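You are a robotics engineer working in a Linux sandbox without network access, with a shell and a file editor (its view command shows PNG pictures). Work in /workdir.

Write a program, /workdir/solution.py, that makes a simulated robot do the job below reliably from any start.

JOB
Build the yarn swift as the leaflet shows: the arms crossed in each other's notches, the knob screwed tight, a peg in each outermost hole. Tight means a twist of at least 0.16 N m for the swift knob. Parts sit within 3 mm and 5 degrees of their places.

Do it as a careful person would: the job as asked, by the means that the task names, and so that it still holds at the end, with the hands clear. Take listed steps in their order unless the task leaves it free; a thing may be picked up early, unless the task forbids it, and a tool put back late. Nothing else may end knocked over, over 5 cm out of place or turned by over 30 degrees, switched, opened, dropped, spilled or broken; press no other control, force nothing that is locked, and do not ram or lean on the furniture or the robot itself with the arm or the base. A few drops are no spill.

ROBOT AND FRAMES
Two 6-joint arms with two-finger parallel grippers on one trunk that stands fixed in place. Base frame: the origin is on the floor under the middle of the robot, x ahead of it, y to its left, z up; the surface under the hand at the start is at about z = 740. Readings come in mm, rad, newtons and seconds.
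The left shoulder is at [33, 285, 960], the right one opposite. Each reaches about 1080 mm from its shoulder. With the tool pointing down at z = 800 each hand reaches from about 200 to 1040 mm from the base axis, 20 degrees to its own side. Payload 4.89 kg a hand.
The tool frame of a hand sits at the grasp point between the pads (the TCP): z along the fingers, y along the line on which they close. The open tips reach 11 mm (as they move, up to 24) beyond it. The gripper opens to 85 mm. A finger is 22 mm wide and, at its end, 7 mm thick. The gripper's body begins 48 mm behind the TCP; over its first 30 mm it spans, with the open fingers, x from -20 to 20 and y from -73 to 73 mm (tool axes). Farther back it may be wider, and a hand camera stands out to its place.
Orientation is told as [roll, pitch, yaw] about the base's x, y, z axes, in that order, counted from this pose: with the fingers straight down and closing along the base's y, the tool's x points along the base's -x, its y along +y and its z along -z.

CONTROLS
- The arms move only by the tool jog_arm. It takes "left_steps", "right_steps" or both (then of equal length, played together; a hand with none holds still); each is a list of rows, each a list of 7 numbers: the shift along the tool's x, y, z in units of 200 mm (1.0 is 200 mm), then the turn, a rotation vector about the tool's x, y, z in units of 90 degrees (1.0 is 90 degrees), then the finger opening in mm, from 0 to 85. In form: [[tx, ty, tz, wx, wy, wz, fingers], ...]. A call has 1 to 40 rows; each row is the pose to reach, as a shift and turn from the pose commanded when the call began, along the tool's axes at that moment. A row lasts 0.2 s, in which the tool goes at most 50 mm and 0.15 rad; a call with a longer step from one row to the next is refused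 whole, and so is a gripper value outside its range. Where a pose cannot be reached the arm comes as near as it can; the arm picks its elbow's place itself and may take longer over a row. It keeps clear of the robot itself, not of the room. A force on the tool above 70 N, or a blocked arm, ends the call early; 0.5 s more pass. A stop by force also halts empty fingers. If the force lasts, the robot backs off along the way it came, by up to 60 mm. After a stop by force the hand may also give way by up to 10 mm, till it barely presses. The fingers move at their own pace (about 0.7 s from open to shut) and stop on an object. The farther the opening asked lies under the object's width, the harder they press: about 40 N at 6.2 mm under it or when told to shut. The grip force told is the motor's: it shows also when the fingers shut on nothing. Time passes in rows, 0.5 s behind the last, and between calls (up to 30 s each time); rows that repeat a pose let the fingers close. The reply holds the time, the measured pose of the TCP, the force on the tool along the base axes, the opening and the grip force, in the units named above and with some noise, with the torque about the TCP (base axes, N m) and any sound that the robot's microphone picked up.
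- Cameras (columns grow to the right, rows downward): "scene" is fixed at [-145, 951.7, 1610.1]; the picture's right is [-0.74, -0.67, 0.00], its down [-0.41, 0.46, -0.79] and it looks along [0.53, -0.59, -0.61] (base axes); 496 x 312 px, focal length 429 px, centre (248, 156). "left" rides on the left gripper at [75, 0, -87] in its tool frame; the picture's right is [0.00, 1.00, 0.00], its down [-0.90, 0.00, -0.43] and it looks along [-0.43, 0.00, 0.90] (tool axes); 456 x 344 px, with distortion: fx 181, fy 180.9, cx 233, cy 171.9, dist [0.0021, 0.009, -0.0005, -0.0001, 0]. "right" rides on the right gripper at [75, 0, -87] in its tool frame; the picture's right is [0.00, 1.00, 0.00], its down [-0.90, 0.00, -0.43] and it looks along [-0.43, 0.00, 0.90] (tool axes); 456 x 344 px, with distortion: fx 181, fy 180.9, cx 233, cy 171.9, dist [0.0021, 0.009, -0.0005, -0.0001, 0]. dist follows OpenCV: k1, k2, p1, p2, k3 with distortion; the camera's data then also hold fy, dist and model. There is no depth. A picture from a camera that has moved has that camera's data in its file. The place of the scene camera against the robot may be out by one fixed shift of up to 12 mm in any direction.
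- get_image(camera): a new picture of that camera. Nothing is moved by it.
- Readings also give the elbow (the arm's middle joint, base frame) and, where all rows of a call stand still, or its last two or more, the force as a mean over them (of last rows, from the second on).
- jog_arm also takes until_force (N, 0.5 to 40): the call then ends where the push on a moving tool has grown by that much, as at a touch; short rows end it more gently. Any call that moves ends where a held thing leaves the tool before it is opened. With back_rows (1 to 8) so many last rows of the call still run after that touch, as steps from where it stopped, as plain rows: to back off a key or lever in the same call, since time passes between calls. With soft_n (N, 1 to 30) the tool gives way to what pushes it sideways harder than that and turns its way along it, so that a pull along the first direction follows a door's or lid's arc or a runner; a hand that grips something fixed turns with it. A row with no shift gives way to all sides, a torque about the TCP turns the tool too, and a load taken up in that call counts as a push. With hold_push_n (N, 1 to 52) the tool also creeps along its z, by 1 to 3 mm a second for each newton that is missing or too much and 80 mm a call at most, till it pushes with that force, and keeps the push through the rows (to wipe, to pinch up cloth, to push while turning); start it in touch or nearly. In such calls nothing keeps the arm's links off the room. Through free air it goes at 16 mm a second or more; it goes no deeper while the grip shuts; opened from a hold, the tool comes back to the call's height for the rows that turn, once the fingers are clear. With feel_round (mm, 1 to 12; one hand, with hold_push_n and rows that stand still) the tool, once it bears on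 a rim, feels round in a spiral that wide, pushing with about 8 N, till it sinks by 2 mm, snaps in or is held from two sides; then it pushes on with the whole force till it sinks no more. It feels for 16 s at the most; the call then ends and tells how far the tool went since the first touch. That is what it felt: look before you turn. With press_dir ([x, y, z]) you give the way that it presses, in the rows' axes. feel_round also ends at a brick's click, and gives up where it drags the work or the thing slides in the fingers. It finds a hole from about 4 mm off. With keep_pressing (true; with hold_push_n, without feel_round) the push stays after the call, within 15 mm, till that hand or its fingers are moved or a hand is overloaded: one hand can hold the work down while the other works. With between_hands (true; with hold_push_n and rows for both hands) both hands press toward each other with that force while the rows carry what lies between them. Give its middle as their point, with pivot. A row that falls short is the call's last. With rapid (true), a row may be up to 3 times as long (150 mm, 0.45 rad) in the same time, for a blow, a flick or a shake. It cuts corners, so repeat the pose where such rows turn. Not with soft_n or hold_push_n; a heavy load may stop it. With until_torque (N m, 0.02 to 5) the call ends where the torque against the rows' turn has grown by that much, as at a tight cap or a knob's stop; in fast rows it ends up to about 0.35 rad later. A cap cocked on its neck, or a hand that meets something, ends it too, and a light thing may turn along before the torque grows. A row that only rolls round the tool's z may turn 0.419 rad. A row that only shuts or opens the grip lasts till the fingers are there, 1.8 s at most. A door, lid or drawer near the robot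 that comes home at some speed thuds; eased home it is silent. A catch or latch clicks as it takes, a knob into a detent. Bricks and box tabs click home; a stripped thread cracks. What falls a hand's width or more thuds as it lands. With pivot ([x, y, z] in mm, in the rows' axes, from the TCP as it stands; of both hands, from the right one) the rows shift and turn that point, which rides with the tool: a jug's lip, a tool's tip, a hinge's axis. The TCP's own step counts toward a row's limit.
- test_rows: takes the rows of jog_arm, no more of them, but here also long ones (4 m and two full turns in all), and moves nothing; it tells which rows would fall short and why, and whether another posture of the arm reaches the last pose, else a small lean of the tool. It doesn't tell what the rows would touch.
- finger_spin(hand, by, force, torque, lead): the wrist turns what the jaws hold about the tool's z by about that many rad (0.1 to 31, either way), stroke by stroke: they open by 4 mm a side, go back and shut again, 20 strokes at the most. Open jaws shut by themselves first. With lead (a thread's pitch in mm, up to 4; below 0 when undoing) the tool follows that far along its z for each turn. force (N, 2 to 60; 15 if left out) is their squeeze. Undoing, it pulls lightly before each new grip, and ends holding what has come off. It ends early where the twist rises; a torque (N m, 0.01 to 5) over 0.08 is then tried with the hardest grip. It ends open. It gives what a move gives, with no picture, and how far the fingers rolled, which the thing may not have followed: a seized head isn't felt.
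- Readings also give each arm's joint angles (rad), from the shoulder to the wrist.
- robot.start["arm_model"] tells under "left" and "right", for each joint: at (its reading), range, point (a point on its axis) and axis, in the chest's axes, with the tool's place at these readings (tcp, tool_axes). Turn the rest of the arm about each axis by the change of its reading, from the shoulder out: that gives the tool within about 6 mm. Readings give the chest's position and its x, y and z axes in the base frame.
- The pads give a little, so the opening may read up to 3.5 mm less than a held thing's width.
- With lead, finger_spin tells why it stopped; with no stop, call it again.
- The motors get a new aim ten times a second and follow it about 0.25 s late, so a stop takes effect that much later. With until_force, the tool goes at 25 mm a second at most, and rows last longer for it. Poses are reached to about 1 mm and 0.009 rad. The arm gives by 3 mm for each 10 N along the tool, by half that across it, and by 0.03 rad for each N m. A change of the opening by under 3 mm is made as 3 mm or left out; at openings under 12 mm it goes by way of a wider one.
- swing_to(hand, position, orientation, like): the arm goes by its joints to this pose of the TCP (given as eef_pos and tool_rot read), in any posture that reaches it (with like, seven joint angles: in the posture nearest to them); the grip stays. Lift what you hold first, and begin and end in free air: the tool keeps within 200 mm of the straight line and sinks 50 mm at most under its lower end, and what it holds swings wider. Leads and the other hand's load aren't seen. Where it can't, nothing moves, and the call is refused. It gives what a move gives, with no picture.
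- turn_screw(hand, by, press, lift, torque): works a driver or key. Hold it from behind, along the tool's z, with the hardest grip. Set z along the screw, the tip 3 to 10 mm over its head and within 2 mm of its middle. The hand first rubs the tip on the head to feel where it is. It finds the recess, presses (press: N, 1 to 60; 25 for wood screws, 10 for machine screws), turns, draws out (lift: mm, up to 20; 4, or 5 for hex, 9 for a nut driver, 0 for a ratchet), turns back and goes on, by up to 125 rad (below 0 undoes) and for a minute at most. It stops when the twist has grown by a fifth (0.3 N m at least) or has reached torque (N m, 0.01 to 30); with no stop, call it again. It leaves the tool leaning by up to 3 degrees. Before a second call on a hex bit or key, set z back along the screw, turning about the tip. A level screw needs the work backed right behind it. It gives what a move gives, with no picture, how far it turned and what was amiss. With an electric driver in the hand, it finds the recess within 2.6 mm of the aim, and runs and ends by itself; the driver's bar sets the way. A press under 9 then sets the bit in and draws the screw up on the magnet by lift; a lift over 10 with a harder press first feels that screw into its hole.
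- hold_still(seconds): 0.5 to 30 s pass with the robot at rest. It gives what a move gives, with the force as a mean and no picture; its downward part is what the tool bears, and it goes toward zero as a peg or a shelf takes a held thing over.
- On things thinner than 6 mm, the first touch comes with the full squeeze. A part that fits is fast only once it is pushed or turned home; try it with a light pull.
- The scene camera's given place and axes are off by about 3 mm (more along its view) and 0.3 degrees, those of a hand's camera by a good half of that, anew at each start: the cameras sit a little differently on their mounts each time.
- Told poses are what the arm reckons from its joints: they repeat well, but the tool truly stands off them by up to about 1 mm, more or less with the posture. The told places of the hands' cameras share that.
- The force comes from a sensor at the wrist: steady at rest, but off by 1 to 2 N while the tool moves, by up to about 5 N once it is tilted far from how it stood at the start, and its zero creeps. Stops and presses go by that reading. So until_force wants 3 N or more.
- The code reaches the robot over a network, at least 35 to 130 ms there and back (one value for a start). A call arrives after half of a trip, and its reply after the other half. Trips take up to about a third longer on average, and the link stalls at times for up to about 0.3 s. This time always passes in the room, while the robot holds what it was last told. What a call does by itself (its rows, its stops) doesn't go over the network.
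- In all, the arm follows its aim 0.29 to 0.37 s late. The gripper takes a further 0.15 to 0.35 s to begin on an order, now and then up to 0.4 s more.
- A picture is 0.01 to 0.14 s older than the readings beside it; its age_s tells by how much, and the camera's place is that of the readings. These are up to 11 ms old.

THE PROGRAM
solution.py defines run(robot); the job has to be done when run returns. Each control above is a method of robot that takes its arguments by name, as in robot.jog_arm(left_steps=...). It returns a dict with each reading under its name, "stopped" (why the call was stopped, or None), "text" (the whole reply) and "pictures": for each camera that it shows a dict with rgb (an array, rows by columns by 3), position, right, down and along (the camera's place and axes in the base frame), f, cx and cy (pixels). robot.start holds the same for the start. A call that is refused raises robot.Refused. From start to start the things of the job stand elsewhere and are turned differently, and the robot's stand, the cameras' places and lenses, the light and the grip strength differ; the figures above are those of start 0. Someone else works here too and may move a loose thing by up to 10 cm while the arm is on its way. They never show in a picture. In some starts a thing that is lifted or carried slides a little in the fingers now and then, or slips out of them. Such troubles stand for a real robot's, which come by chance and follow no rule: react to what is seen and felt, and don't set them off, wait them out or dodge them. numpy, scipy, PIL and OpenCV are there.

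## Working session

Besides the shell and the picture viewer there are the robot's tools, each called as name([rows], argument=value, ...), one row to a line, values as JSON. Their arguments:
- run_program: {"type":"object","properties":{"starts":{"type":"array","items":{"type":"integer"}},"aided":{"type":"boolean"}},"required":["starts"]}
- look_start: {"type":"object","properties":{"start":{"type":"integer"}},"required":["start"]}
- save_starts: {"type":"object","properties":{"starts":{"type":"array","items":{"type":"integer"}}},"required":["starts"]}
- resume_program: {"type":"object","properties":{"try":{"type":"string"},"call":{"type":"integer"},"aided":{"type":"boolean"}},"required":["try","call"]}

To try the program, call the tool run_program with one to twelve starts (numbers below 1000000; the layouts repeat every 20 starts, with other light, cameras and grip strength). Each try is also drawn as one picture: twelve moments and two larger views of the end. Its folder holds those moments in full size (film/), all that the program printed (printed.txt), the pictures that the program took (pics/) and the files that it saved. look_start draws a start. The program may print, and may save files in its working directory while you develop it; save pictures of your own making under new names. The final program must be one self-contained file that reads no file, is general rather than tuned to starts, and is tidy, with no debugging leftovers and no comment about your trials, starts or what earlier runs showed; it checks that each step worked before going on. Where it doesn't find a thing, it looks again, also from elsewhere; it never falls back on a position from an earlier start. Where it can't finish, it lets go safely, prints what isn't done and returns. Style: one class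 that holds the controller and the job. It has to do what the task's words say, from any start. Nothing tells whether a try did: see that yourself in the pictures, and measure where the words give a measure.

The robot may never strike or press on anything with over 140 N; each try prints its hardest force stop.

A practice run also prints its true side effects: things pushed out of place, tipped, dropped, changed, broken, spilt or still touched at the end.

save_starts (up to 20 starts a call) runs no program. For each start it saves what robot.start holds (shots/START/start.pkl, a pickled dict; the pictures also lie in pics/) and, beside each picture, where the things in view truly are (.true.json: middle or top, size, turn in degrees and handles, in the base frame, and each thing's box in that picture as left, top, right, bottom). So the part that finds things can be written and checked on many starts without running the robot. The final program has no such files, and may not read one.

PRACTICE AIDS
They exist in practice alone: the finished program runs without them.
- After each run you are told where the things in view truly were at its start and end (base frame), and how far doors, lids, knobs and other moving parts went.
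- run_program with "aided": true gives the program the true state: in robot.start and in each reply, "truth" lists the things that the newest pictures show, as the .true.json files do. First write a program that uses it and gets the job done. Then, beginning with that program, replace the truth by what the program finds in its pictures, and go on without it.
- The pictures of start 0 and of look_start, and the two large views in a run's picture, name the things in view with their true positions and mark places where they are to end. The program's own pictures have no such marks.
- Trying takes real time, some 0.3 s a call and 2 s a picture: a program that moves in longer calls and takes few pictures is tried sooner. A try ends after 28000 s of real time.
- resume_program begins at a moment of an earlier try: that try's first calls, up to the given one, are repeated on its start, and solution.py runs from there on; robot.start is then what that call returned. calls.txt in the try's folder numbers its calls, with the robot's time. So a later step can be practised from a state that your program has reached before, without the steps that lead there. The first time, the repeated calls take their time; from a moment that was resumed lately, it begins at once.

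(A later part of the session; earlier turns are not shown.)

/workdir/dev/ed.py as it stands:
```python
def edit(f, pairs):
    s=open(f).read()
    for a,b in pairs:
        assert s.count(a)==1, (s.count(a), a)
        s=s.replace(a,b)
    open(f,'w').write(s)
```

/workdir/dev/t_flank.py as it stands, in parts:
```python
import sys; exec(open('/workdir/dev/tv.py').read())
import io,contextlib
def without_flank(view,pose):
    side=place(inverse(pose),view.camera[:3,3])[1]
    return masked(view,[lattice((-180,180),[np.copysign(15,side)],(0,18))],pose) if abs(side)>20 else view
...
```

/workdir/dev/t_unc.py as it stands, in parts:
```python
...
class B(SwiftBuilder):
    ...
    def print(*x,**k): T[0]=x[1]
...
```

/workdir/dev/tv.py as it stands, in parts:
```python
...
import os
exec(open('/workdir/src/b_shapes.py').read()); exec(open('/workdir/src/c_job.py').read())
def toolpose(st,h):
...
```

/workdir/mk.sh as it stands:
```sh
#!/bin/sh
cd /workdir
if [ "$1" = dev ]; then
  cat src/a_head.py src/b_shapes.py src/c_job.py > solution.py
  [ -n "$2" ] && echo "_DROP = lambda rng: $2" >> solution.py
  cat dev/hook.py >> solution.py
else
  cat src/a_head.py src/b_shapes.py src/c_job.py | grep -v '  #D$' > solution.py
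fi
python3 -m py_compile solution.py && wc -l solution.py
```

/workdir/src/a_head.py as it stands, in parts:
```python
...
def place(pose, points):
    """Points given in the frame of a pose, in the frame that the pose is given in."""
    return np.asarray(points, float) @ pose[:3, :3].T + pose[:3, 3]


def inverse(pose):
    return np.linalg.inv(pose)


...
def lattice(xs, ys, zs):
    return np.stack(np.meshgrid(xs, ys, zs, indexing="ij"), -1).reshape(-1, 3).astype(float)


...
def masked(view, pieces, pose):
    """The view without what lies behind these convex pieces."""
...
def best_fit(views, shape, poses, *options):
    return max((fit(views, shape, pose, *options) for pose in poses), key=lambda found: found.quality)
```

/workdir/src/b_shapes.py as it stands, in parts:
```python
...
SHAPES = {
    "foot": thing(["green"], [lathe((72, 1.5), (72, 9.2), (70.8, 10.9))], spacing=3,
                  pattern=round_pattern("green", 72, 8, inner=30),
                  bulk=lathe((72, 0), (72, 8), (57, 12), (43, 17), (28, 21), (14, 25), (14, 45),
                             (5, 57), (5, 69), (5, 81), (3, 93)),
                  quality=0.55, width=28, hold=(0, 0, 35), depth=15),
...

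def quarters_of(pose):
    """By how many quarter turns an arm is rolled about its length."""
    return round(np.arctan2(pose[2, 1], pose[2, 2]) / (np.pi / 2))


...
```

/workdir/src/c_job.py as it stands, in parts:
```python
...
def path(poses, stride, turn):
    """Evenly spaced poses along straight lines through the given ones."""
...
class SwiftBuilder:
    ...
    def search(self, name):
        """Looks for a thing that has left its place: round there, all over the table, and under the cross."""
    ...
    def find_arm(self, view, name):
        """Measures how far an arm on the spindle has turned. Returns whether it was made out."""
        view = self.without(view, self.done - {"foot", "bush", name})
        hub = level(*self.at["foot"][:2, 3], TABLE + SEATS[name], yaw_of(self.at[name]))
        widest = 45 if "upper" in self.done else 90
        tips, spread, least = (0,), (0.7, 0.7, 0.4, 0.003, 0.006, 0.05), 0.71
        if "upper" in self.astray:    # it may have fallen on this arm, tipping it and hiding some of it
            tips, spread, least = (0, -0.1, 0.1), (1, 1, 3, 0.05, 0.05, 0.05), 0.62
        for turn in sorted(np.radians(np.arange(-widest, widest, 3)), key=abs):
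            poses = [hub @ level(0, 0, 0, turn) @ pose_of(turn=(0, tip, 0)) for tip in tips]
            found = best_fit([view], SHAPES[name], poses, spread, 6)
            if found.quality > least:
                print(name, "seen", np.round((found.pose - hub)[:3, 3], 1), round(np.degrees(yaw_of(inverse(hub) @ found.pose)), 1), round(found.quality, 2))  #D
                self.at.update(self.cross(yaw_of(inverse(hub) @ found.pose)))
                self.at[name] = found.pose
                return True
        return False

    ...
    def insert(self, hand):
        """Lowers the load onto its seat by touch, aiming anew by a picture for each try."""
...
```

```bash
cd /workdir; cat > /tmp/e.py <<'E'
import sys; sys.path.insert(0,'/workdir/dev')
from ed import edit
edit('/workdir/src/c_job.py',[
('''            found = best_fit([view], SHAPES[name], poses, spread, 6)
''','''            found = best_fit([without_flank(view, poses[0])], SHAPES[name], poses, spread, 6)
'''),
])
edit('/workdir/src/b_shapes.py',[
('''def quarters_of(pose):''','''def without_flank(view, pose):
    """The view without the side of an arm that faces the camera; in shadow its two edges are hard to tell apart."""
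    side = place(inverse(pose), view.camera[:3, 3])[1]
    return masked(view, [lattice((-180, 180), [np.copysign(15, side)], (0, 18))], pose) if abs(side) > 20 else view


def quarters_of(pose):'''),
])
E
python3 /tmp/e.py; cat > dev/t_marg2.py <<'E'
import sys,glob,re,collections,numpy as np
Q=collections.defaultdict(list)
for pat in sys.argv[1:]:
  for f in sorted(glob.glob(f'/workdir/runs/{pat}*/log.txt')):
    run=f.split('/')[-2]; bad=False
    L=open(f).read().split('\n-- ')
    prev=None
    for blk in L:
        step=blk.replace('-- ','').split(' t ')[0]; first=step!=prev; prev=step
        if not first: continue
        for l in blk.split('\n'):
            if 'DROP' in l: break
            m=re.search(r'v(\d+)[lr]c\d+ (?!.*v\d+[lr]c)',l); n=m.group(1) if m else (n if 'n' in dir() else '')
            m=re.search(r'(\w+)( \d)? (measured|seen|sits) .* ([\d.]+)$',l)
            if m: Q[m.group(1)+' '+m.group(3)].append((float(m.group(4)),run+':'+n))
            m=re.search(r'(\w+)( \d)? in hand \[.*?\] ([\d.]+) .* ([\d.]+)$',l)
            if m: Q[m.group(1)+' in hand'].append((max(float(m.group(3)),float(m.group(4))),run+':'+n))
            m=re.search(r'in hole .* ([\d.]+)$',l)
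            if m: Q['in hole'].append((float(m.group(1)),run+':'+n))
for k in sorted(Q):
    v=sorted(Q[k]); w=[x for x in v if x[0]>.3]; print(k.ljust(16),len(v),'lo',len(v)-len(w),'med',np.median([a for a,_ in v]),' '.join(f'{a}@{r.replace("_start","/")}' for a,r in w[:6]))
E
python3 dev/t_marg2.py 031 032 033 034 035 036 040
```

```text
block measured   393 lo 0 med 0.99 0.68@035/247:83 0.73@035/247:75 0.76@035/255:56 0.77@031/157:55 0.79@035/255:90 0.79@040/278:51
bush in hand     72 lo 0 med 0.84 0.78@040/278:21 0.79@032/166:28 0.79@040/272:25 0.8@031/142:32 0.8@040/275:21 0.81@032/149:25
bush measured    164 lo 2 med 0.8 0.69@033/187:23 0.72@036/269:23 0.73@031/141:23 0.73@031/157:23 0.73@031/157:24 0.74@033/166:19
bush sits        72 lo 0 med 0.74 0.67@033/199:22 0.7@031/153:22 0.7@032/148:22 0.7@032/160:26 0.7@034/220:26 0.7@034/238:22
foot measured    512 lo 7 med 1.0 0.89@040/274:5 0.92@040/271:5 0.94@040/271:6 0.95@040/271:15 0.96@033/186:12 0.96@034/238:6
foot seen        993 lo 2 med 1.0 0.69@035/242:109 0.72@036/269:50 0.76@040/271:97 0.77@040/274:49 0.77@040/274:50 0.79@036/269:52
in hole          158 lo 0 med 0.99 0.89@035/240:70 0.94@031/158:56 0.94@032/178:72 0.95@031/152:58 0.95@031/153:59 0.95@040/278:54
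knob in hand     49 lo 0 med 1.0 0.95@035/242:57 0.96@035/242:58 0.97@035/242:59 0.97@035/250:50 0.97@040/272:41 0.98@031/141:48
knob measured    108 lo 1 med 1.0 0.85@040/271:39 0.87@036/269:39 0.9@035/240:47 0.9@040/272:40 0.92@036/269:38 0.93@032/148:52
knob sits        100 lo 6 med 0.88 0.74@031/157:43 0.76@031/158:46 0.79@031/152:43 0.79@031/155:39 0.79@036/265:46 0.8@031/153:39
lower in hand    37 lo 0 med 0.95 0.85@031/143:29 0.86@036/263:36 0.87@031/159:25 0.88@040/271:29 0.89@035/244:28 0.89@036/242:28
lower measured   160 lo 0 med 0.98 0.95@032/144:28 0.95@032/150:42 0.95@032/178:24 0.95@033/186:31 0.95@033/198:24 0.95@034/198:24
lower seen       265 lo 0 med 0.99 0.73@040/274:45 0.73@040/274:46 0.83@035/253:68 0.85@040/274:29 0.89@031/142:56 0.91@031/157:52
lower sits       37 lo 0 med 0.93 0.88@040/271:30 0.89@031/159:26 0.9@031/153:26 0.9@040/274:26 0.9@040/277:30 0.91@035/246:26
peg in hand      186 lo 0 med 0.97 0.82@035/258:78 0.82@035/259:148 0.84@031/141:69 0.84@036/269:50 0.85@035/259:149 0.89@031/157:57
peg measured     5 lo 0 med 0.99 0.97@035/259:146 0.98@035/259:142 0.99@035/259:109 0.99@035/259:147 1.0@035/259:110
peg sits         157 lo 0 med 0.98 0.66@035/255:95 0.77@031/141:71 0.77@035/258:80 0.79@032/162:82 0.82@036/269:52 0.83@032/150:94
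upper in hand    41 lo 0 med 0.95 0.9@031/141:40 0.9@040/276:36 0.93@031/159:29 0.93@035/240:40 0.93@035/250:33 0.93@035/257:33
upper measured   160 lo 0 med 0.97 0.94@035/258:28 0.94@040/278:28 0.95@031/153:28 0.95@031/155:28 0.95@031/159:28 0.95@032/162:39
upper seen       266 lo 0 med 0.98 0.77@035/259:105 0.78@035/259:103 0.82@040/272:67 0.89@035/240:106 0.9@031/152:68 0.9@032/144:82
upper sits       41 lo 0 med 0.83 0.81@040/278:30 0.82@031/140:34 0.82@031/141:41 0.82@031/153:30 0.82@031/158:37 0.82@035/247:52
washer in hand   49 lo 0 med 0.71 0.62@032/160:57 0.62@036/261:37 0.64@040/280:37 0.65@031/142:44 0.65@031/156:40 0.65@031/159:33
washer measured  104 lo 0 med 0.91 0.75@032/144:50 0.75@032/150:64 0.75@035/244:35 0.75@035/250:36 0.75@040/271:36 0.75@040/275:32
washer sits      46 lo 0 med 0.75 0.62@035/240:45 0.7@031/141:45 0.7@032/150:66 0.71@031/156:41 0.71@031/158:41 0.71@035/242:54
```

```bash
cd /workdir; for f in a_head b_shapes c_job; do cp src/$f.py dev/${f}_041.py; done; ./mk.sh; awk 'length>120' solution.py; grep -n "print\|#D\|open(\|truth\|pickle\|_tb\|self.fits" solution.py; grep -n "#" solution.py | cut -c1-140; python3 -m pyflakes solution.py 2>&1 | head
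```

```text
1688 solution.py
1683:            print("Stopped:", trouble or "the pegs do not stay in")
1684:            print("Not done:", ", ".join(step for step in STEPS if step not in self.done))
22:# Lightness, redness and greenness against the table top, each as (low, high).
38:# ---------------------------------------------------------------- geometry
107:# ---------------------------------------------------------------- pictures
318:# ---------------------------------------------------------------- the things
511:# ---------------------------------------------------------------- the job
515:REACH = 860                            # from a hand to the base of its own arm, at most
516:ELBOW_ROOM = 320                       # from a hand to the base of the other arm, at least
517:WALL_ROOM = 170                        # from a wrist to the wall behind the table, at least
519:WHOLE_TABLE = ((600, 0), (400, 680))   # the middle and the half sizes of the area that is searched
521:GREATEST_LEAN = 0.8                    # of the fingers from straight down
522:SLIGHT_SKEW = 0.3                      # a roll of an arm that the closing fingers put right
523:TIGHT_PLAY, WIDE_PLAY = 10, 18         # how much wider than a thing the fingers open
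524:OVERHEAD = 130                         # how high over its grasp a thing is first looked at
525:PASSING_OFFSET = -50                   # where along an arm each hand holds it in passing it over
530:SEATS = {"bush": 45, "lower": 57, "upper": 57, "washer": 75, "knob": 88.5}    # undersides over the table
532:KNOB_HOME = 81                         # the knob's underside once it is screwed down
535:PEG_RADIUS = 160                       # from the spindle to the outermost holes
730:        self.load = dict.fromkeys(HANDS)    # what each hand holds, and its pose in the tool frame
731:        self.at = {}                        # the poses of the things that are not held
732:        self.astray = set()                 # the things that have to be looked for again
734:        self.table = self.wall = None       # the table's edges, and the x of its far one
735:        self.clutter = None                 # places on the table that something unknown covers
736:        self.direction = None               # the yaw that the lower arm is to get
737:        self.holes = {}                     # for each peg, its arm and which end of it
740:    # ---- moving
876:    # ---- seeing
1128:        if "upper" in self.astray:    # it may have fallen on this arm, tipping it and hiding some of it
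1165:    # ---- handling
1396:    # ---- the steps
python3.13: No module named pyflakes
```

run_program(starts=[1000,1001,1002,1003,1004,1005,1006,1007,1008,1009])

```text
start 1000: the program ran to its end; ended at 581 s after 362 calls; force stops 0; side effects: none; picture: runs/041_start1000/film.png
truly, at the start (base frame, mm): 
truly, at the end (base frame, mm): swift foot middle [541.0, 118.0, 786.0], turned 148.0 degrees; swift arm middle [541.0, 118.0, 806.0], turned -1.0 degrees; swift arm middle [541.0, 119.0, 806.0], turned 89.0 degrees; brass washer middle [541.0, 119.0, 817.0], turned -114.0 degrees; yarn peg middle [537.0, -41.0, 851.0], turned -99.0 degrees; yarn peg middle [701.0, 115.0, 851.0], turned -112.0 degrees; yarn peg middle [381.0, 121.0, 851.0], turned -75.0 degrees; yarn peg middle [545.0, 278.0, 851.0], turned -151.0 degrees; swift knob middle [541.0, 118.0, 835.0], turned -7.0 degrees

start 1001: the program ran to its end; ended at 567 s after 350 calls; force stops 0; side effects: none; picture: runs/041_start1001/film.png
truly, at the start (base frame, mm): swift foot middle [564.0, 131.0, 786.0], turned -5.0 degrees; bearing bush middle [437.0, 61.0, 746.0], turned 120.0 degrees; swift arm middle [534.0, 371.0, 749.0], turned 3.0 degrees; swift arm middle [604.0, 472.0, 749.0], turned 2.0 degrees; brass washer middle [474.0, -194.0, 758.0], turned -89.0 degrees; yarn peg middle [608.0, -30.0, 799.0], turned -103.0 degrees; yarn peg middle [597.0, -74.0, 799.0], turned -103.0 degrees; yarn peg middle [587.0, -118.0, 799.0], turned -103.0 degrees; yarn peg middle [577.0, -162.0, 799.0], turned -103.0 degrees; swift knob middle [470.0, -395.0, 754.0], turned 39.0 degrees; yarn peg block middle [592.0, -96.0, 751.0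], turned -103.0 degrees; fittings board middle [474.0, -194.0, 748.0], turned -89.0 degrees; leaflet middle [858.0, 175.0, 873.0], turned -81.0 degrees
truly, at the end (base frame, mm): swift foot middle [554.0, 92.0, 786.0], turned 5.0 degrees; swift arm middle [554.0, 92.0, 806.0], turned 77.0 degrees; swift arm middle [554.0, 91.0, 806.0], turned -13.0 degrees; brass washer middle [554.0, 91.0, 817.0], turned -91.0 degrees; yarn peg middle [518.0, -64.0, 851.0], turned -118.0 degrees; yarn peg middle [710.0, 56.0, 851.0], turned -116.0 degrees; yarn peg middle [398.0, 126.0, 851.0], turned -103.0 degrees; yarn peg middle [590.0, 247.0, 851.0], turned -169.0 degrees; swift knob middle [554.0, 92.0, 835.0], turned 39.0 degrees

start 1002: the program ran to its end; ended at 606 s after 354 calls; force stops 0; side effects: none; picture: runs/041_start1002/film.png
truly, at the start (base frame, mm): 
truly, at the end (base frame, mm): swift foot middle [655.0, -29.0, 786.0], turned -32.0 degrees; swift arm middle [655.0, -29.0, 806.0], turned -110.0 degrees; swift arm middle [654.0, -29.0, 806.0], turned -19.0 degrees; brass washer middle [655.0, -29.0, 817.0], turned -91.0 degrees; yarn peg middle [600.0, -179.0, 851.0], turned -117.0 degrees; yarn peg middle [805.0, -82.0, 852.0], turned -94.0 degrees; yarn peg middle [503.0, 25.0, 850.0], turned -93.0 degrees; yarn peg middle [709.0, 121.0, 851.0], turned -156.0 degrees; swift knob middle [655.0, -29.0, 835.0], turned 71.0 degrees

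start 1003: the program ran to its end; ended at 648 s after 429 calls; force stops 0; side effects: none; picture: runs/041_start1003/film.png
truly, at the start (base frame, mm): swift foot middle [620.0, 185.0, 786.0], turned 114.0 degrees; bearing bush middle [763.0, -267.0, 746.0], turned 144.0 degrees; swift arm middle [665.0, 380.0, 749.0], turned -3.0 degrees; swift arm middle [588.0, 502.0, 749.0], turned 3.0 degrees; brass washer middle [552.0, -82.0, 758.0], turned -88.0 degrees; yarn peg middle [667.0, -39.0, 799.0], turned -98.0 degrees; yarn peg middle [661.0, -84.0, 799.0], turned -98.0 degrees; yarn peg middle [655.0, -128.0, 799.0], turned -98.0 degrees; yarn peg middle [649.0, -173.0, 799.0], turned -98.0 degrees; swift knob middle [479.0, -86.0, 754.0], turned 176.0 degrees; fittings board middle [552.0, -82.0, 748.0], turned -88.0 degrees; yarn peg block middle [658.0, -106.0, 751.0], turned -98.0 degrees
truly, at the end (base frame, mm): swift foot middle [511.0, 149.0, 786.0], turned 94.0 degrees; swift arm middle [511.0, 150.0, 806.0], turned 2.0 degrees; swift arm middle [511.0, 150.0, 806.0], turned -88.0 degrees; brass washer middle [511.0, 150.0, 817.0], turned -64.0 degrees; yarn peg middle [517.0, -10.0, 851.0], turned -101.0 degrees; yarn peg middle [671.0, 155.0, 851.0], turned -111.0 degrees; yarn peg middle [351.0, 143.0, 851.0], turned -79.0 degrees; yarn peg middle [505.0, 309.0, 851.0], turned -163.0 degrees; swift knob middle [511.0, 149.0, 835.0], turned 153.0 degrees

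start 1004: the program ran to its end; ended at 630 s after 396 calls; force stops 0; side effects: none; picture: runs/041_start1004/film.png
truly, at the start (base frame, mm): swift foot middle [645.0, 231.0, 786.0], turned 169.0 degrees; bearing bush middle [750.0, 13.0, 746.0], turned -160.0 degrees; swift arm middle [448.0, 131.0, 749.0], turned 87.0 degrees; swift arm middle [668.0, 381.0, 749.0], turned -7.0 degrees; brass washer middle [507.0, -173.0, 758.0], turned -94.0 degrees; yarn peg middle [764.0, -132.0, 799.0], turned -90.0 degrees; yarn peg middle [763.0, -177.0, 799.0], turned -90.0 degrees; yarn peg middle [763.0, -222.0, 799.0], turned -90.0 degrees; yarn peg middle [763.0, -267.0, 799.0], turned -90.0 degrees; swift knob middle [636.0, -148.0, 754.0], turned 127.0 degrees; yarn peg block middle [763.0, -200.0, 751.0], turned -90.0 degrees; fittings board middle [507.0, -173.0, 748.0], turned -94.0 degrees; cotton reel middle [946.0, -470.0, 768.0], turned -90.0 degrees; cotton reel middle [996.0, -400.0, 768.0], turned -90.0 degrees
truly, at the end (base frame, mm): swift foot middle [584.0, 81.0, 786.0], turned -174.0 degrees; swift arm middle [584.0, 81.0, 806.0], turned 0.0 degrees; swift arm middle [584.0, 81.0, 806.0], turned -90.0 degrees; brass washer middle [584.0, 81.0, 817.0], turned -100.0 degrees; yarn peg middle [583.0, -79.0, 851.0], turned -90.0 degrees; yarn peg middle [744.0, 80.0, 851.0], turned -90.0 degrees; yarn peg middle [424.0, 81.0, 851.0], turned -104.0 degrees; yarn peg middle [585.0, 241.0, 851.0], turned -167.0 degrees; swift knob middle [584.0, 81.0, 835.0], turned 130.0 degrees

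start 1005: the program ran to its end; ended at 583 s after 327 calls; force stops 0; side effects: none; picture: runs/041_start1005/film.png
truly, at the start (base frame, mm): swift foot middle [578.0, 30.0, 786.0], turned -164.0 degrees; bearing bush middle [520.0, -204.0, 754.0], turned -54.0 degrees; swift arm middle [675.0, 221.0, 749.0], turned -175.0 degrees; swift arm middle [672.0, 313.0, 749.0], turned 8.0 degrees; brass washer middle [501.0, -303.0, 758.0], turned -88.0 degrees; yarn peg middle [741.0, -180.0, 799.0], turned -93.0 degrees; yarn peg middle [739.0, -225.0, 799.0], turned -93.0 degrees; yarn peg middle [736.0, -270.0, 799.0], turned -93.0 degrees; yarn peg middle [734.0, -315.0, 799.0], turned -93.0 degrees; swift knob middle [489.0, -123.0, 754.0], turned 84.0 degrees; yarn peg block middle [738.0, -247.0, 751.0], turned -93.0 degrees; fittings board middle [501.0, -303.0, 748.0], turned -88.0 degrees
truly, at the end (base frame, mm): swift foot middle [578.0, 30.0, 786.0], turned -168.0 degrees; swift arm middle [578.0, 30.0, 806.0], turned -153.0 degrees; swift arm middle [578.0, 30.0, 806.0], turned -62.0 degrees; brass washer middle [578.0, 30.0, 817.0], turned -90.0 degrees; yarn peg middle [653.0, -112.0, 851.0], turned -92.0 degrees; yarn peg middle [720.0, 103.0, 851.0], turned -93.0 degrees; yarn peg middle [436.0, -44.0, 851.0], turned -63.0 degrees; yarn peg middle [503.0, 171.0, 851.0], turned -143.0 degrees; swift knob middle [578.0, 30.0, 835.0], turned 101.0 degrees

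start 1006: the program ran to its end; ended at 559 s after 326 calls; force stops 0; side effects: none; picture: runs/041_start1006/film.png
truly, at the start (base frame, mm): 
truly, at the end (base frame, mm): swift foot middle [453.0, 68.0, 786.0], turned 116.0 degrees; swift arm middle [452.0, 68.0, 806.0], turned -1.0 degrees; swift arm middle [453.0, 68.0, 806.0], turned 89.0 degrees; brass washer middle [452.0, 68.0, 817.0], turned -68.0 degrees; yarn peg middle [450.0, -93.0, 850.0], turned -90.0 degrees; yarn peg middle [612.0, 66.0, 851.0], turned -92.0 degrees; yarn peg middle [292.0, 70.0, 851.0], turned -89.0 degrees; yarn peg middle [456.0, 228.0, 852.0], turned -164.0 degrees; swift knob middle [453.0, 68.0, 835.0], turned 173.0 degrees

start 1007: the program ran to its end; ended at 637 s after 369 calls; force stops 0; side effects: none; picture: runs/041_start1007/film.png
truly, at the start (base frame, mm): 
truly, at the end (base frame, mm): swift foot middle [600.0, 45.0, 786.0], turned -10.0 degrees; swift arm middle [599.0, 45.0, 806.0], turned 74.0 degrees; swift arm middle [599.0, 45.0, 806.0], turned -16.0 degrees; brass washer middle [600.0, 45.0, 817.0], turned -57.0 degrees; yarn peg middle [556.0, -108.0, 851.0], turned -103.0 degrees; yarn peg middle [753.0, 1.0, 851.0], turned -119.0 degrees; yarn peg middle [446.0, 89.0, 851.0], turned -103.0 degrees; yarn peg middle [643.0, 199.0, 851.0], turned -161.0 degrees; swift knob middle [600.0, 45.0, 835.0], turned 89.0 degrees

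start 1008: the program ran to its end; ended at 572 s after 331 calls; force stops 0; side effects: none; picture: runs/041_start1008/film.png
truly, at the start (base frame, mm): swift foot middle [448.0, 167.0, 786.0], turned 143.0 degrees; bearing bush middle [486.0, -137.0, 746.0], turned 99.0 degrees; swift arm middle [480.0, -40.0, 749.0], turned 7.0 degrees; swift arm middle [473.0, 382.0, 749.0], turned 1.0 degrees; brass washer middle [438.0, -297.0, 758.0], turned -89.0 degrees; yarn peg middle [571.0, -141.0, 799.0], turned -96.0 degrees; yarn peg middle [566.0, -186.0, 799.0], turned -96.0 degrees; yarn peg middle [562.0, -231.0, 799.0], turned -96.0 degrees; yarn peg middle [557.0, -276.0, 799.0], turned -96.0 degrees; swift knob middle [354.0, -183.0, 754.0], turned -59.0 degrees; leaflet middle [804.0, 104.0, 873.0], turned -85.0 degrees; fittings board middle [438.0, -297.0, 748.0], turned -89.0 degrees; yarn peg block middle [564.0, -208.0, 751.0], turned -96.0 degrees
truly, at the end (base frame, mm): swift foot middle [448.0, 167.0, 786.0], turned 143.0 degrees; swift arm middle [448.0, 167.0, 806.0], turned 24.0 degrees; swift arm middle [448.0, 167.0, 806.0], turned -66.0 degrees; brass washer middle [448.0, 167.0, 817.0], turned -89.0 degrees; yarn peg middle [513.0, 21.0, 850.0], turned -96.0 degrees; yarn peg middle [303.0, 101.0, 851.0], turned -81.0 degrees; yarn peg middle [593.0, 233.0, 851.0], turned -96.0 degrees; yarn peg middle [383.0, 313.0, 852.0], turned -157.0 degrees; swift knob middle [448.0, 167.0, 835.0], turned -56.0 degrees; fittings board middle [438.0, -297.0, 748.0], turned -89.0 degrees

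start 1009: the program ran to its end; ended at 677 s after 424 calls; force stops 0; side effects: none; picture: runs/041_start1009/film.png
truly, at the start (base frame, mm): swift foot middle [654.0, 8.0, 786.0], turned -178.0 degrees; bearing bush middle [521.0, 69.0, 746.0], turned 97.0 degrees; swift arm middle [526.0, 185.0, 749.0], turned 172.0 degrees; swift arm middle [670.0, 291.0, 749.0], turned 3.0 degrees; brass washer middle [417.0, -341.0, 758.0], turned -108.0 degrees; yarn peg middle [620.0, -216.0, 799.0], turned -114.0 degrees; yarn peg middle [602.0, -257.0, 799.0], turned -114.0 degrees; yarn peg middle [583.0, -298.0, 799.0], turned -114.0 degrees; yarn peg middle [565.0, -339.0, 799.0], turned -114.0 degrees; swift knob middle [540.0, -130.0, 754.0], turned -112.0 degrees; yarn peg block middle [593.0, -277.0, 751.0], turned -114.0 degrees; fittings board middle [417.0, -341.0, 748.0], turned -108.0 degrees; leaflet middle [885.0, -25.0, 873.0], turned -100.0 degrees; cotton reel middle [896.0, -570.0, 768.0], turned -90.0 degrees
truly, at the end (base frame, mm): swift foot middle [614.0, -3.0, 786.0], turned 152.0 degrees; swift arm middle [614.0, -3.0, 806.0], turned -155.0 degrees; swift arm middle [614.0, -3.0, 806.0], turned -65.0 degrees; brass washer middle [613.0, -3.0, 817.0], turned -128.0 degrees; yarn peg middle [682.0, -148.0, 852.0], turned -109.0 degrees; yarn peg middle [758.0, 65.0, 851.0], turned -109.0 degrees; yarn peg middle [546.0, 141.0, 850.0], turned -144.0 degrees; swift knob middle [614.0, -3.0, 835.0], turned -56.0 degrees; fittings board middle [417.0, -341.0, 748.0], turned -108.0 degrees
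```

```bash
cd /workdir; for d in runs/041_start*; do echo $d $(wc -c < $d/printed.txt) $(ls $d/pics/*.png | wc -l) $(grep -c finger_spin $d/calls.txt); done; ls runs/041_start1009 runs/041_start1009/pics | tail -12; grep -v "test_rows" runs/041_start1009/calls.txt | tail -5
cat > dev/t_last.py <<'E'
import sys,glob,cv2,numpy as np
ims=[]
for d in sorted(glob.glob(f'/workdir/runs/{sys.argv[1]}_start*')):
    f=sorted(glob.glob(d+'/pics/*.png'))[-int(sys.argv[2])]; im=cv2.imread(f)
    cv2.putText(im,d.split('start')[1],(5,20),0,.7,(0,255,255),2); ims.append(im)
while len(ims)%4: ims.append(ims[0]*0)
cv2.imwrite('/workdir/dev/a.png',np.vstack([np.hstack(ims[i:i+4]) for i in range(0,len(ims),4)]))
E
python3 dev/t_last.py 041 1
```

```text
runs/041_start1000 0 72 5
runs/041_start1001 0 70 5
runs/041_start1002 0 71 5
runs/041_start1003 0 86 5
runs/041_start1004 0 79 5
runs/041_start1005 0 66 5
runs/041_start1006 0 66 5
runs/041_start1007 0 74 5
runs/041_start1008 0 67 5
runs/041_start1009 0 86 5
444_right.json
444_right.png
447_right.json
447_right.png
452_right.json
452_right.png
457_right.json
457_right.png
461_right.json
461_right.png
465_right.json
465_right.png
417 669.4 s jog_arm
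418 669.5 s get_image
421 672.9 s jog_arm
422 673.0 s get_image
424 677.3 s jog_arm
```

View /workdir/dev/a.png

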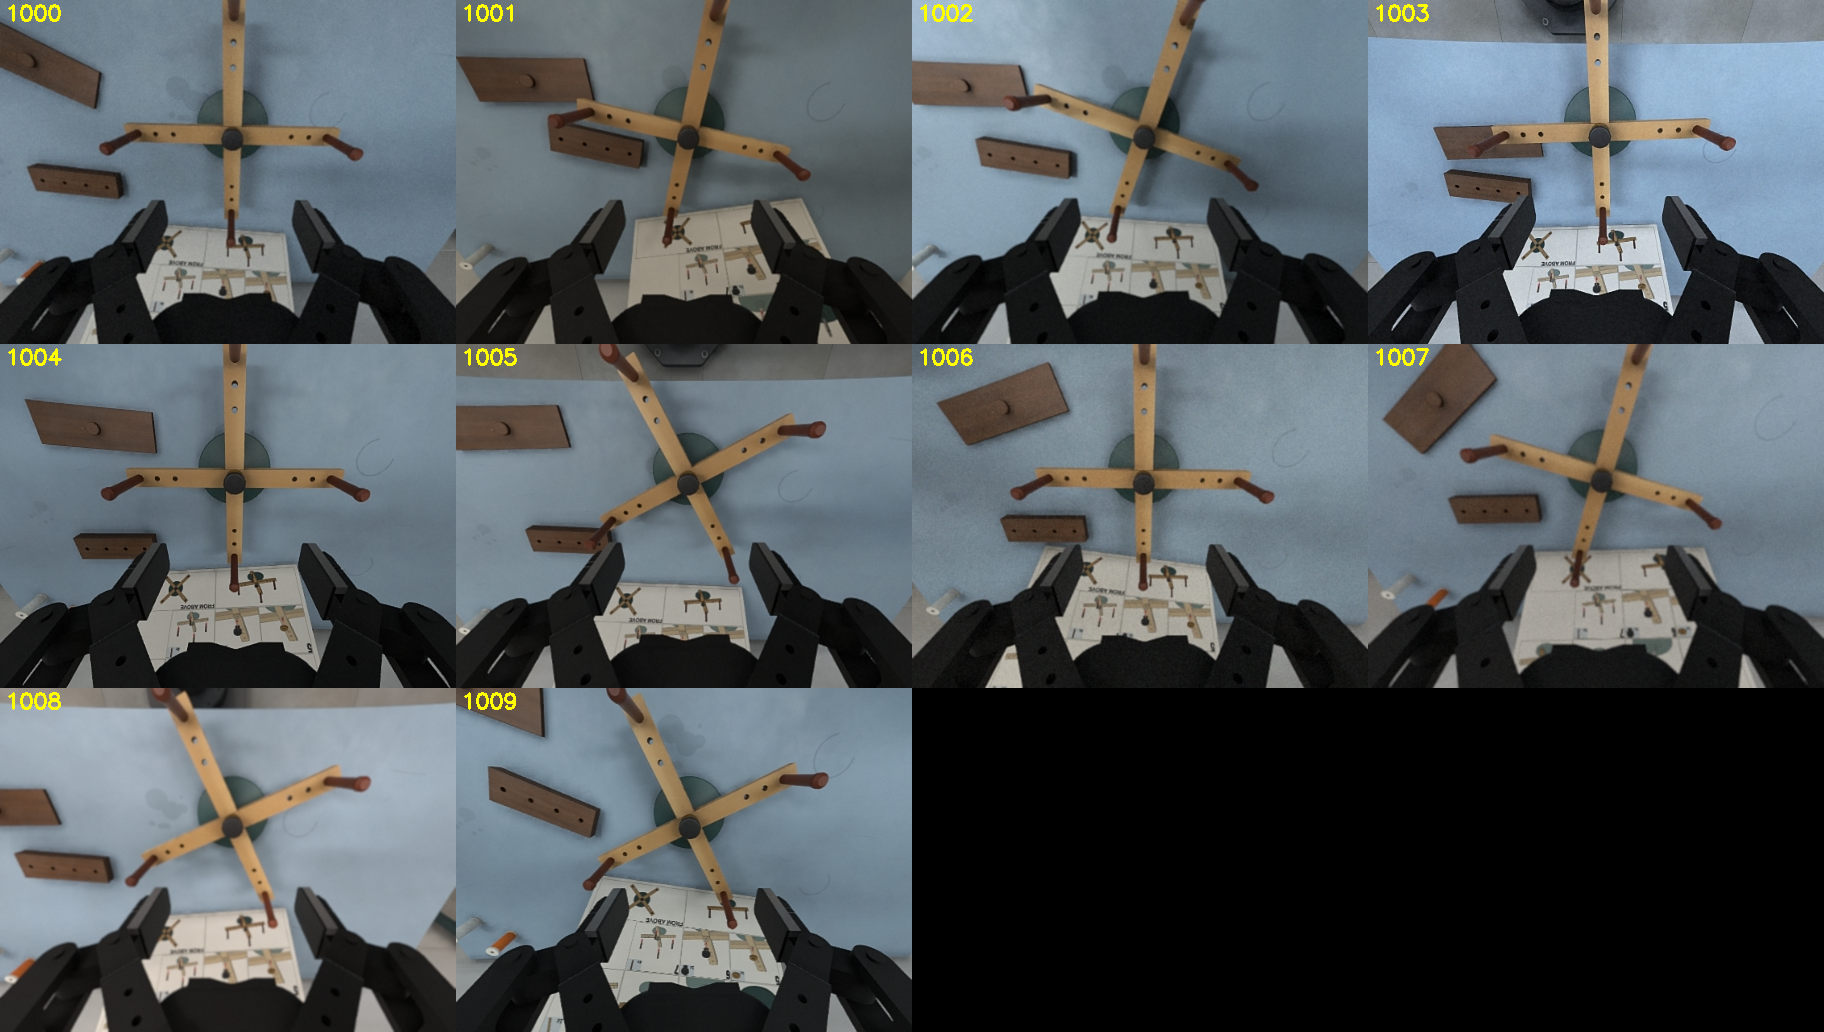

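run_program(starts=[1010,1011,1012,1013,1014,1015,1016,1017,1018,1019])

```text
start 1010: the program ran to its end; ended at 619 s after 385 calls; force stops 0; side effects: none; picture: runs/042_start1010/film.png
truly, at the start (base frame, mm): swift foot middle [747.0, 137.0, 786.0], turned -88.0 degrees; bearing bush middle [478.0, 104.0, 746.0], turned -58.0 degrees; swift arm middle [618.0, 373.0, 749.0], turned 4.0 degrees; swift arm middle [608.0, 510.0, 749.0], turned -20.0 degrees; brass washer middle [495.0, -163.0, 758.0], turned -103.0 degrees; yarn peg middle [720.0, -17.0, 799.0], turned -119.0 degrees; yarn peg middle [698.0, -56.0, 799.0], turned -119.0 degrees; yarn peg middle [675.0, -95.0, 799.0], turned -119.0 degrees; yarn peg middle [653.0, -134.0, 799.0], turned -119.0 degrees; swift knob middle [638.0, -306.0, 754.0], turned -2.0 degrees; fittings board middle [495.0, -163.0, 748.0], turned -103.0 degrees; leaflet middle [949.0, 222.0, 873.0], turned -93.0 degrees; yarn peg block middle [687.0, -76.0, 751.0], turned -119.0 degrees
truly, at the end (base frame, mm): swift foot middle [598.0, 68.0, 786.0], turned -119.0 degrees; swift arm middle [598.0, 67.0, 806.0], turned 85.0 degrees; swift arm middle [598.0, 67.0, 806.0], turned -5.0 degrees; brass washer middle [597.0, 68.0, 817.0], turned -104.0 degrees; yarn peg middle [583.0, -91.0, 851.0], turned 166.0 degrees; yarn peg middle [758.0, 53.0, 851.0], turned -119.0 degrees; yarn peg middle [439.0, 82.0, 851.0], turned -105.0 degrees; yarn peg middle [613.0, 227.0, 851.0], turned -164.0 degrees; swift knob middle [598.0, 68.0, 835.0], turned 1.0 degrees

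start 1011: the program ran to its end; ended at 611 s after 358 calls; force stops 0; side effects: none; picture: runs/042_start1011/film.png
truly, at the start (base frame, mm): swift foot middle [638.0, 60.0, 786.0], turned 160.0 degrees; bearing bush middle [662.0, -104.0, 746.0], turned 173.0 degrees; swift arm middle [583.0, 212.0, 749.0], turned -172.0 degrees; swift arm middle [725.0, 323.0, 749.0], turned 5.0 degrees; brass washer middle [492.0, -247.0, 758.0], turned -117.0 degrees; yarn peg middle [712.0, -245.0, 799.0], turned -95.0 degrees; yarn peg middle [708.0, -290.0, 799.0], turned -95.0 degrees; yarn peg middle [704.0, -335.0, 799.0], turned -95.0 degrees; yarn peg middle [701.0, -380.0, 799.0], turned -95.0 degrees; swift knob middle [621.0, -410.0, 754.0], turned 70.0 degrees; yarn peg block middle [706.0, -313.0, 751.0], turned -95.0 degrees; fittings board middle [492.0, -247.0, 748.0], turned -117.0 degrees; leaflet middle [900.0, -47.0, 873.0], turned -91.0 degrees
truly, at the end (base frame, mm): swift foot middle [608.0, 51.0, 786.0], turned 160.0 degrees; swift arm middle [609.0, 51.0, 806.0], turned 174.0 degrees; swift arm middle [609.0, 51.0, 806.0], turned 84.0 degrees; brass washer middle [608.0, 51.0, 817.0], turned -113.0 degrees; yarn peg middle [593.0, -108.0, 851.0], turned -95.0 degrees; yarn peg middle [768.0, 35.0, 851.0], turned -80.0 degrees; yarn peg middle [450.0, 67.0, 851.0], turned -96.0 degrees; yarn peg middle [625.0, 210.0, 851.0], turned -5.0 degrees; swift knob middle [608.0, 51.0, 835.0], turned 55.0 degrees

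start 1012: the program ran to its end; ended at 619 s after 384 calls; force stops 0; side effects: none; picture: runs/042_start1012/film.png
truly, at the start (base frame, mm): swift foot middle [753.0, 52.0, 786.0], turned -142.0 degrees; bearing bush middle [608.0, 21.0, 746.0], turned -54.0 degrees; swift arm middle [632.0, 227.0, 749.0], turned -2.0 degrees; swift arm middle [641.0, 349.0, 749.0], turned -22.0 degrees; brass washer middle [539.0, -297.0, 758.0], turned -88.0 degrees; yarn peg middle [800.0, -194.0, 799.0], turned -100.0 degrees; yarn peg middle [792.0, -238.0, 799.0], turned -100.0 degrees; yarn peg middle [784.0, -282.0, 799.0], turned -100.0 degrees; yarn peg middle [776.0, -327.0, 799.0], turned -100.0 degrees; swift knob middle [679.0, -124.0, 754.0], turned -133.0 degrees; fittings board middle [539.0, -297.0, 748.0], turned -88.0 degrees; yarn peg block middle [788.0, -260.0, 751.0], turned -100.0 degrees; cotton reel middle [996.0, -520.0, 768.0], turned -90.0 degrees
truly, at the end (base frame, mm): swift foot middle [563.0, -88.0, 786.0], turned -157.0 degrees; bearing bush middle [563.0, -88.0, 791.0], turned -53.0 degrees; swift arm middle [564.0, -88.0, 806.0], turned 35.0 degrees; swift arm middle [563.0, -88.0, 806.0], turned -55.0 degrees; brass washer middle [563.0, -87.0, 817.0], turned -88.0 degrees; yarn peg middle [655.0, -218.0, 851.0], turned -100.0 degrees; yarn peg middle [695.0, 4.0, 851.0], turned -100.0 degrees; yarn peg middle [433.0, -179.0, 851.0], turned -54.0 degrees; yarn peg middle [472.0, 43.0, 851.0], turned -144.0 degrees; swift knob middle [563.0, -88.0, 835.0], turned -144.0 degrees

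start 1013: the program ran to its end; ended at 717 s after 647 calls; force stops 0; side effects: none; picture: runs/042_start1013/film.png
truly, at the start (base frame, mm): swift foot middle [491.0, -3.0, 786.0], turned -74.0 degrees; bearing bush middle [405.0, -177.0, 746.0], turned -39.0 degrees; swift arm middle [458.0, 159.0, 749.0], turned 5.0 degrees; swift arm middle [460.0, 330.0, 749.0], turned 3.0 degrees; brass washer middle [300.0, -316.0, 758.0], turned -92.0 degrees; yarn peg middle [589.0, -355.0, 799.0], turned -117.0 degrees; yarn peg middle [568.0, -395.0, 799.0], turned -117.0 degrees; yarn peg middle [547.0, -435.0, 799.0], turned -117.0 degrees; yarn peg middle [527.0, -475.0, 799.0], turned -117.0 degrees; swift knob middle [319.0, -492.0, 754.0], turned 27.0 degrees; yarn peg block middle [558.0, -415.0, 751.0], turned -117.0 degrees; leaflet middle [802.0, -152.0, 873.0], turned -88.0 degrees; fittings board middle [300.0, -316.0, 748.0], turned -92.0 degrees
truly, at the end (base frame, mm): swift foot middle [491.0, -3.0, 786.0], turned -75.0 degrees; swift arm middle [491.0, -3.0, 806.0], turned 39.0 degrees; swift arm middle [491.0, -3.0, 806.0], turned -50.0 degrees; brass washer middle [491.0, -3.0, 817.0], turned -93.0 degrees; yarn peg middle [594.0, -126.0, 851.0], turned -103.0 degrees; yarn peg middle [367.0, -104.0, 851.0], turned 137.0 degrees; yarn peg middle [615.0, 98.0, 851.0], turned -177.0 degrees; yarn peg middle [389.0, 119.0, 851.0], turned -132.0 degrees; swift knob middle [491.0, -3.0, 835.0], turned 30.0 degrees; yarn peg block middle [558.0, -415.0, 751.0], turned -117.0 degrees; fittings board middle [300.0, -316.0, 748.0], turned -92.0 degrees

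start 1014: the program ran to its end; ended at 641 s after 675 calls; force stops 0; side effects: none; picture: runs/042_start1014/film.png
truly, at the start (base frame, mm): swift foot middle [375.0, 70.0, 786.0], turned -121.0 degrees; bearing bush middle [438.0, -110.0, 746.0], turned 179.0 degrees; swift arm middle [550.0, 247.0, 749.0], turned 5.0 degrees; swift arm middle [481.0, 348.0, 749.0], turned -6.0 degrees; brass washer middle [309.0, -337.0, 758.0], turned -97.0 degrees; yarn peg middle [510.0, -237.0, 799.0], turned -105.0 degrees; yarn peg middle [498.0, -281.0, 799.0], turned -105.0 degrees; yarn peg middle [486.0, -324.0, 799.0], turned -105.0 degrees; yarn peg middle [475.0, -368.0, 799.0], turned -105.0 degrees; swift knob middle [504.0, -91.0, 754.0], turned -171.0 degrees; leaflet middle [715.0, -100.0, 873.0], turned -78.0 degrees; cotton reel middle [796.0, -570.0, 768.0], turned -90.0 degrees; cotton reel middle [846.0, -500.0, 768.0], turned -90.0 degrees; yarn peg block middle [492.0, -302.0, 751.0], turned -105.0 degrees
truly, at the end (base frame, mm): swift foot middle [375.0, 69.0, 786.0], turned -123.0 degrees; swift arm middle [375.0, 69.0, 806.0], turned 64.0 degrees; swift arm middle [375.0, 69.0, 806.0], turned -26.0 degrees; brass washer middle [375.0, 69.0, 817.0], turned -101.0 degrees; yarn peg middle [305.0, -74.0, 851.0], turned -135.0 degrees; yarn peg middle [519.0, -1.0, 851.0], turned -159.0 degrees; yarn peg middle [231.0, 139.0, 851.0], turned -120.0 degrees; yarn peg middle [446.0, 212.0, 851.0], turned -180.0 degrees; swift knob middle [375.0, 69.0, 835.0], turned -167.0 degrees; fittings board middle [309.0, -337.0, 748.0], turned -97.0 degrees

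start 1015: the program ran to its end; ended at 557 s after 324 calls; force stops 0; side effects: none; picture: runs/042_start1015/film.png
truly, at the start (base frame, mm): swift foot middle [489.0, -93.0, 786.0], turned 175.0 degrees; bearing bush middle [399.0, -468.0, 746.0], turned 85.0 degrees; swift arm middle [441.0, 198.0, 749.0], turned 1.0 degrees; swift arm middle [489.0, 293.0, 749.0], turned -5.0 degrees; brass washer middle [354.0, -284.0, 758.0], turned -93.0 degrees; yarn peg middle [486.0, -278.0, 799.0], turned -93.0 degrees; yarn peg middle [483.0, -323.0, 799.0], turned -93.0 degrees; yarn peg middle [480.0, -368.0, 799.0], turned -93.0 degrees; yarn peg middle [478.0, -413.0, 799.0], turned -93.0 degrees; swift knob middle [291.0, -35.0, 754.0], turned -52.0 degrees; yarn peg block middle [482.0, -346.0, 751.0], turned -93.0 degrees; leaflet middle [771.0, 21.0, 873.0], turned -97.0 degrees; fittings board middle [354.0, -284.0, 748.0], turned -93.0 degrees; cotton reel middle [796.0, -570.0, 768.0], turned -90.0 degrees; cotton reel middle [846.0, -500.0, 768.0], turned -90.0 degrees
truly, at the end (base frame, mm): swift foot middle [489.0, -93.0, 786.0], turned 173.0 degrees; bearing bush middle [489.0, -93.0, 791.0], turned 66.0 degrees; swift arm middle [488.0, -93.0, 806.0], turned 32.0 degrees; swift arm middle [489.0, -93.0, 806.0], turned -58.0 degrees; brass washer middle [488.0, -93.0, 817.0], turned -97.0 degrees; yarn peg middle [575.0, -227.0, 851.0], turned -99.0 degrees; yarn peg middle [353.0, -178.0, 851.0], turned -73.0 degrees; yarn peg middle [624.0, -8.0, 851.0], turned -103.0 degrees; swift knob middle [489.0, -93.0, 835.0], turned -51.0 degrees; yarn peg block middle [482.0, -346.0, 751.0], turned -93.0 degrees; fittings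 board middle [354.0, -284.0, 748.0], turned -93.0 degrees

start 1016: the program ran to its end; ended at 589 s after 359 calls; force stops 0; side effects: none; picture: runs/042_start1016/film.png
truly, at the start (base frame, mm): swift foot middle [420.0, 168.0, 786.0], turned 106.0 degrees; bearing bush middle [570.0, 122.0, 746.0], turned 21.0 degrees; swift arm middle [628.0, 330.0, 749.0], turned 6.0 degrees; swift arm middle [582.0, 458.0, 749.0], turned -8.0 degrees; brass washer middle [416.0, -208.0, 758.0], turned -105.0 degrees; yarn peg middle [606.0, -195.0, 799.0], turned -83.0 degrees; yarn peg middle [611.0, -240.0, 799.0], turned -83.0 degrees; yarn peg middle [617.0, -284.0, 799.0], turned -83.0 degrees; yarn peg middle [623.0, -329.0, 799.0], turned -83.0 degrees; swift knob middle [563.0, -130.0, 754.0], turned 130.0 degrees; yarn peg block middle [614.0, -262.0, 751.0], turned -83.0 degrees; fittings board middle [416.0, -208.0, 748.0], turned -105.0 degrees; leaflet middle [817.0, 2.0, 873.0], turned -93.0 degrees
truly, at the end (base frame, mm): swift foot middle [420.0, 168.0, 786.0], turned 103.0 degrees; swift arm middle [420.0, 168.0, 806.0], turned 13.0 degrees; swift arm middle [420.0, 168.0, 806.0], turned -77.0 degrees; brass washer middle [419.0, 168.0, 817.0], turned -108.0 degrees; yarn peg middle [456.0, 12.0, 851.0], turned -91.0 degrees; yarn peg middle [575.0, 205.0, 851.0], turned -119.0 degrees; yarn peg middle [264.0, 131.0, 851.0], turned -65.0 degrees; yarn peg middle [384.0, 325.0, 851.0], turned -168.0 degrees; swift knob middle [420.0, 168.0, 835.0], turned 162.0 degrees

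start 1017: the program ran to its end; ended at 682 s after 423 calls; force stops 0; side effects: none; picture: runs/042_start1017/film.png
truly, at the start (base frame, mm): swift foot middle [588.0, 116.0, 786.0], turned -50.0 degrees; bearing bush middle [715.0, -338.0, 746.0], turned -54.0 degrees; swift arm middle [399.0, 42.0, 749.0], turned 84.0 degrees; swift arm middle [605.0, 327.0, 749.0], turned 24.0 degrees; brass washer middle [425.0, -284.0, 758.0], turned -91.0 degrees; yarn peg middle [615.0, -250.0, 799.0], turned -94.0 degrees; yarn peg middle [612.0, -295.0, 799.0], turned -94.0 degrees; yarn peg middle [609.0, -339.0, 799.0], turned -94.0 degrees; yarn peg middle [605.0, -384.0, 799.0], turned -94.0 degrees; swift knob middle [542.0, -112.0, 754.0], turned 36.0 degrees; yarn peg block middle [610.0, -317.0, 751.0], turned -94.0 degrees; fittings board middle [425.0, -284.0, 748.0], turned -91.0 degrees; leaflet middle [888.0, -51.0, 873.0], turned -98.0 degrees
truly, at the end (base frame, mm): swift foot middle [539.0, 126.0, 786.0], turned -54.0 degrees; swift arm middle [539.0, 126.0, 806.0], turned 3.0 degrees; swift arm middle [539.0, 126.0, 806.0], turned 93.0 degrees; brass washer middle [539.0, 126.0, 817.0], turned -94.0 degrees; yarn peg middle [547.0, -33.0, 851.0], turned -94.0 degrees; yarn peg middle [698.0, 134.0, 851.0], turned -95.0 degrees; yarn peg middle [379.0, 118.0, 851.0], turned -95.0 degrees; yarn peg middle [531.0, 286.0, 851.0], turned -160.0 degrees; swift knob middle [539.0, 126.0, 835.0], turned 5.0 degrees

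start 1018: the program ran to its end; ended at 545 s after 324 calls; force stops 0; side effects: none; picture: runs/042_start1018/film.png
truly, at the start (base frame, mm): 
truly, at the end (base frame, mm): swift foot middle [658.0, -109.0, 786.0], turned -147.0 degrees; swift arm middle [659.0, -108.0, 806.0], turned 54.0 degrees; swift arm middle [658.0, -109.0, 806.0], turned -36.0 degrees; brass washer middle [658.0, -109.0, 817.0], turned -114.0 degrees; yarn peg middle [565.0, -238.0, 851.0], turned -122.0 degrees; yarn peg middle [788.0, -202.0, 851.0], turned -94.0 degrees; yarn peg middle [529.0, -15.0, 851.0], turned -121.0 degrees; yarn peg middle [752.0, 21.0, 851.0], turned 178.0 degrees; swift knob middle [658.0, -109.0, 835.0], turned -162.0 degrees; fittings board middle [432.0, -346.0, 748.0], turned -108.0 degrees

start 1019: the program ran to its end; ended at 532 s after 322 calls; force stops 0; side effects: none; picture: runs/042_start1019/film.png
truly, at the start (base frame, mm): 
truly, at the end (base frame, mm): swift foot middle [588.0, -48.0, 786.0], turned 8.0 degrees; swift arm middle [588.0, -48.0, 806.0], turned -106.0 degrees; swift arm middle [588.0, -48.0, 806.0], turned -17.0 degrees; yarn peg middle [543.0, -201.0, 851.0], turned -85.0 degrees; yarn peg middle [741.0, -94.0, 851.0], turned -69.0 degrees; yarn peg middle [435.0, -2.0, 851.0], turned -99.0 degrees; yarn peg middle [633.0, 105.0, 851.0], turned -9.0 degrees; swift knob middle [588.0, -48.0, 835.0], turned -150.0 degrees; fittings board middle [461.0, -351.0, 748.0], turned -84.0 degrees
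```

```bash
cd /workdir && python3 dev/t_last.py 042 1; wc -c runs/042_*/printed.txt; ls runs | tail -25; md5sum solution.py; wc -l solution.py
```

```text
0 runs/042_start1010/printed.txt
0 runs/042_start1011/printed.txt
0 runs/042_start1012/printed.txt
0 runs/042_start1013/printed.txt
0 runs/042_start1014/printed.txt
0 runs/042_start1015/printed.txt
0 runs/042_start1016/printed.txt
0 runs/042_start1017/printed.txt
0 runs/042_start1018/printed.txt
0 runs/042_start1019/printed.txt
0 total
040_start277
040_start278
040_start280
040_start284
040_start286
041_start1000
041_start1001
041_start1002
041_start1003
041_start1004
041_start1005
041_start1006
041_start1007
041_start1008
041_start1009
042_start1010
042_start1011
042_start1012
042_start1013
042_start1014
042_start1015
042_start1016
042_start1017
042_start1018
042_start1019
442c1723e3932b78a774186e7fc0ed31  solution.py
1688 solution.py
```

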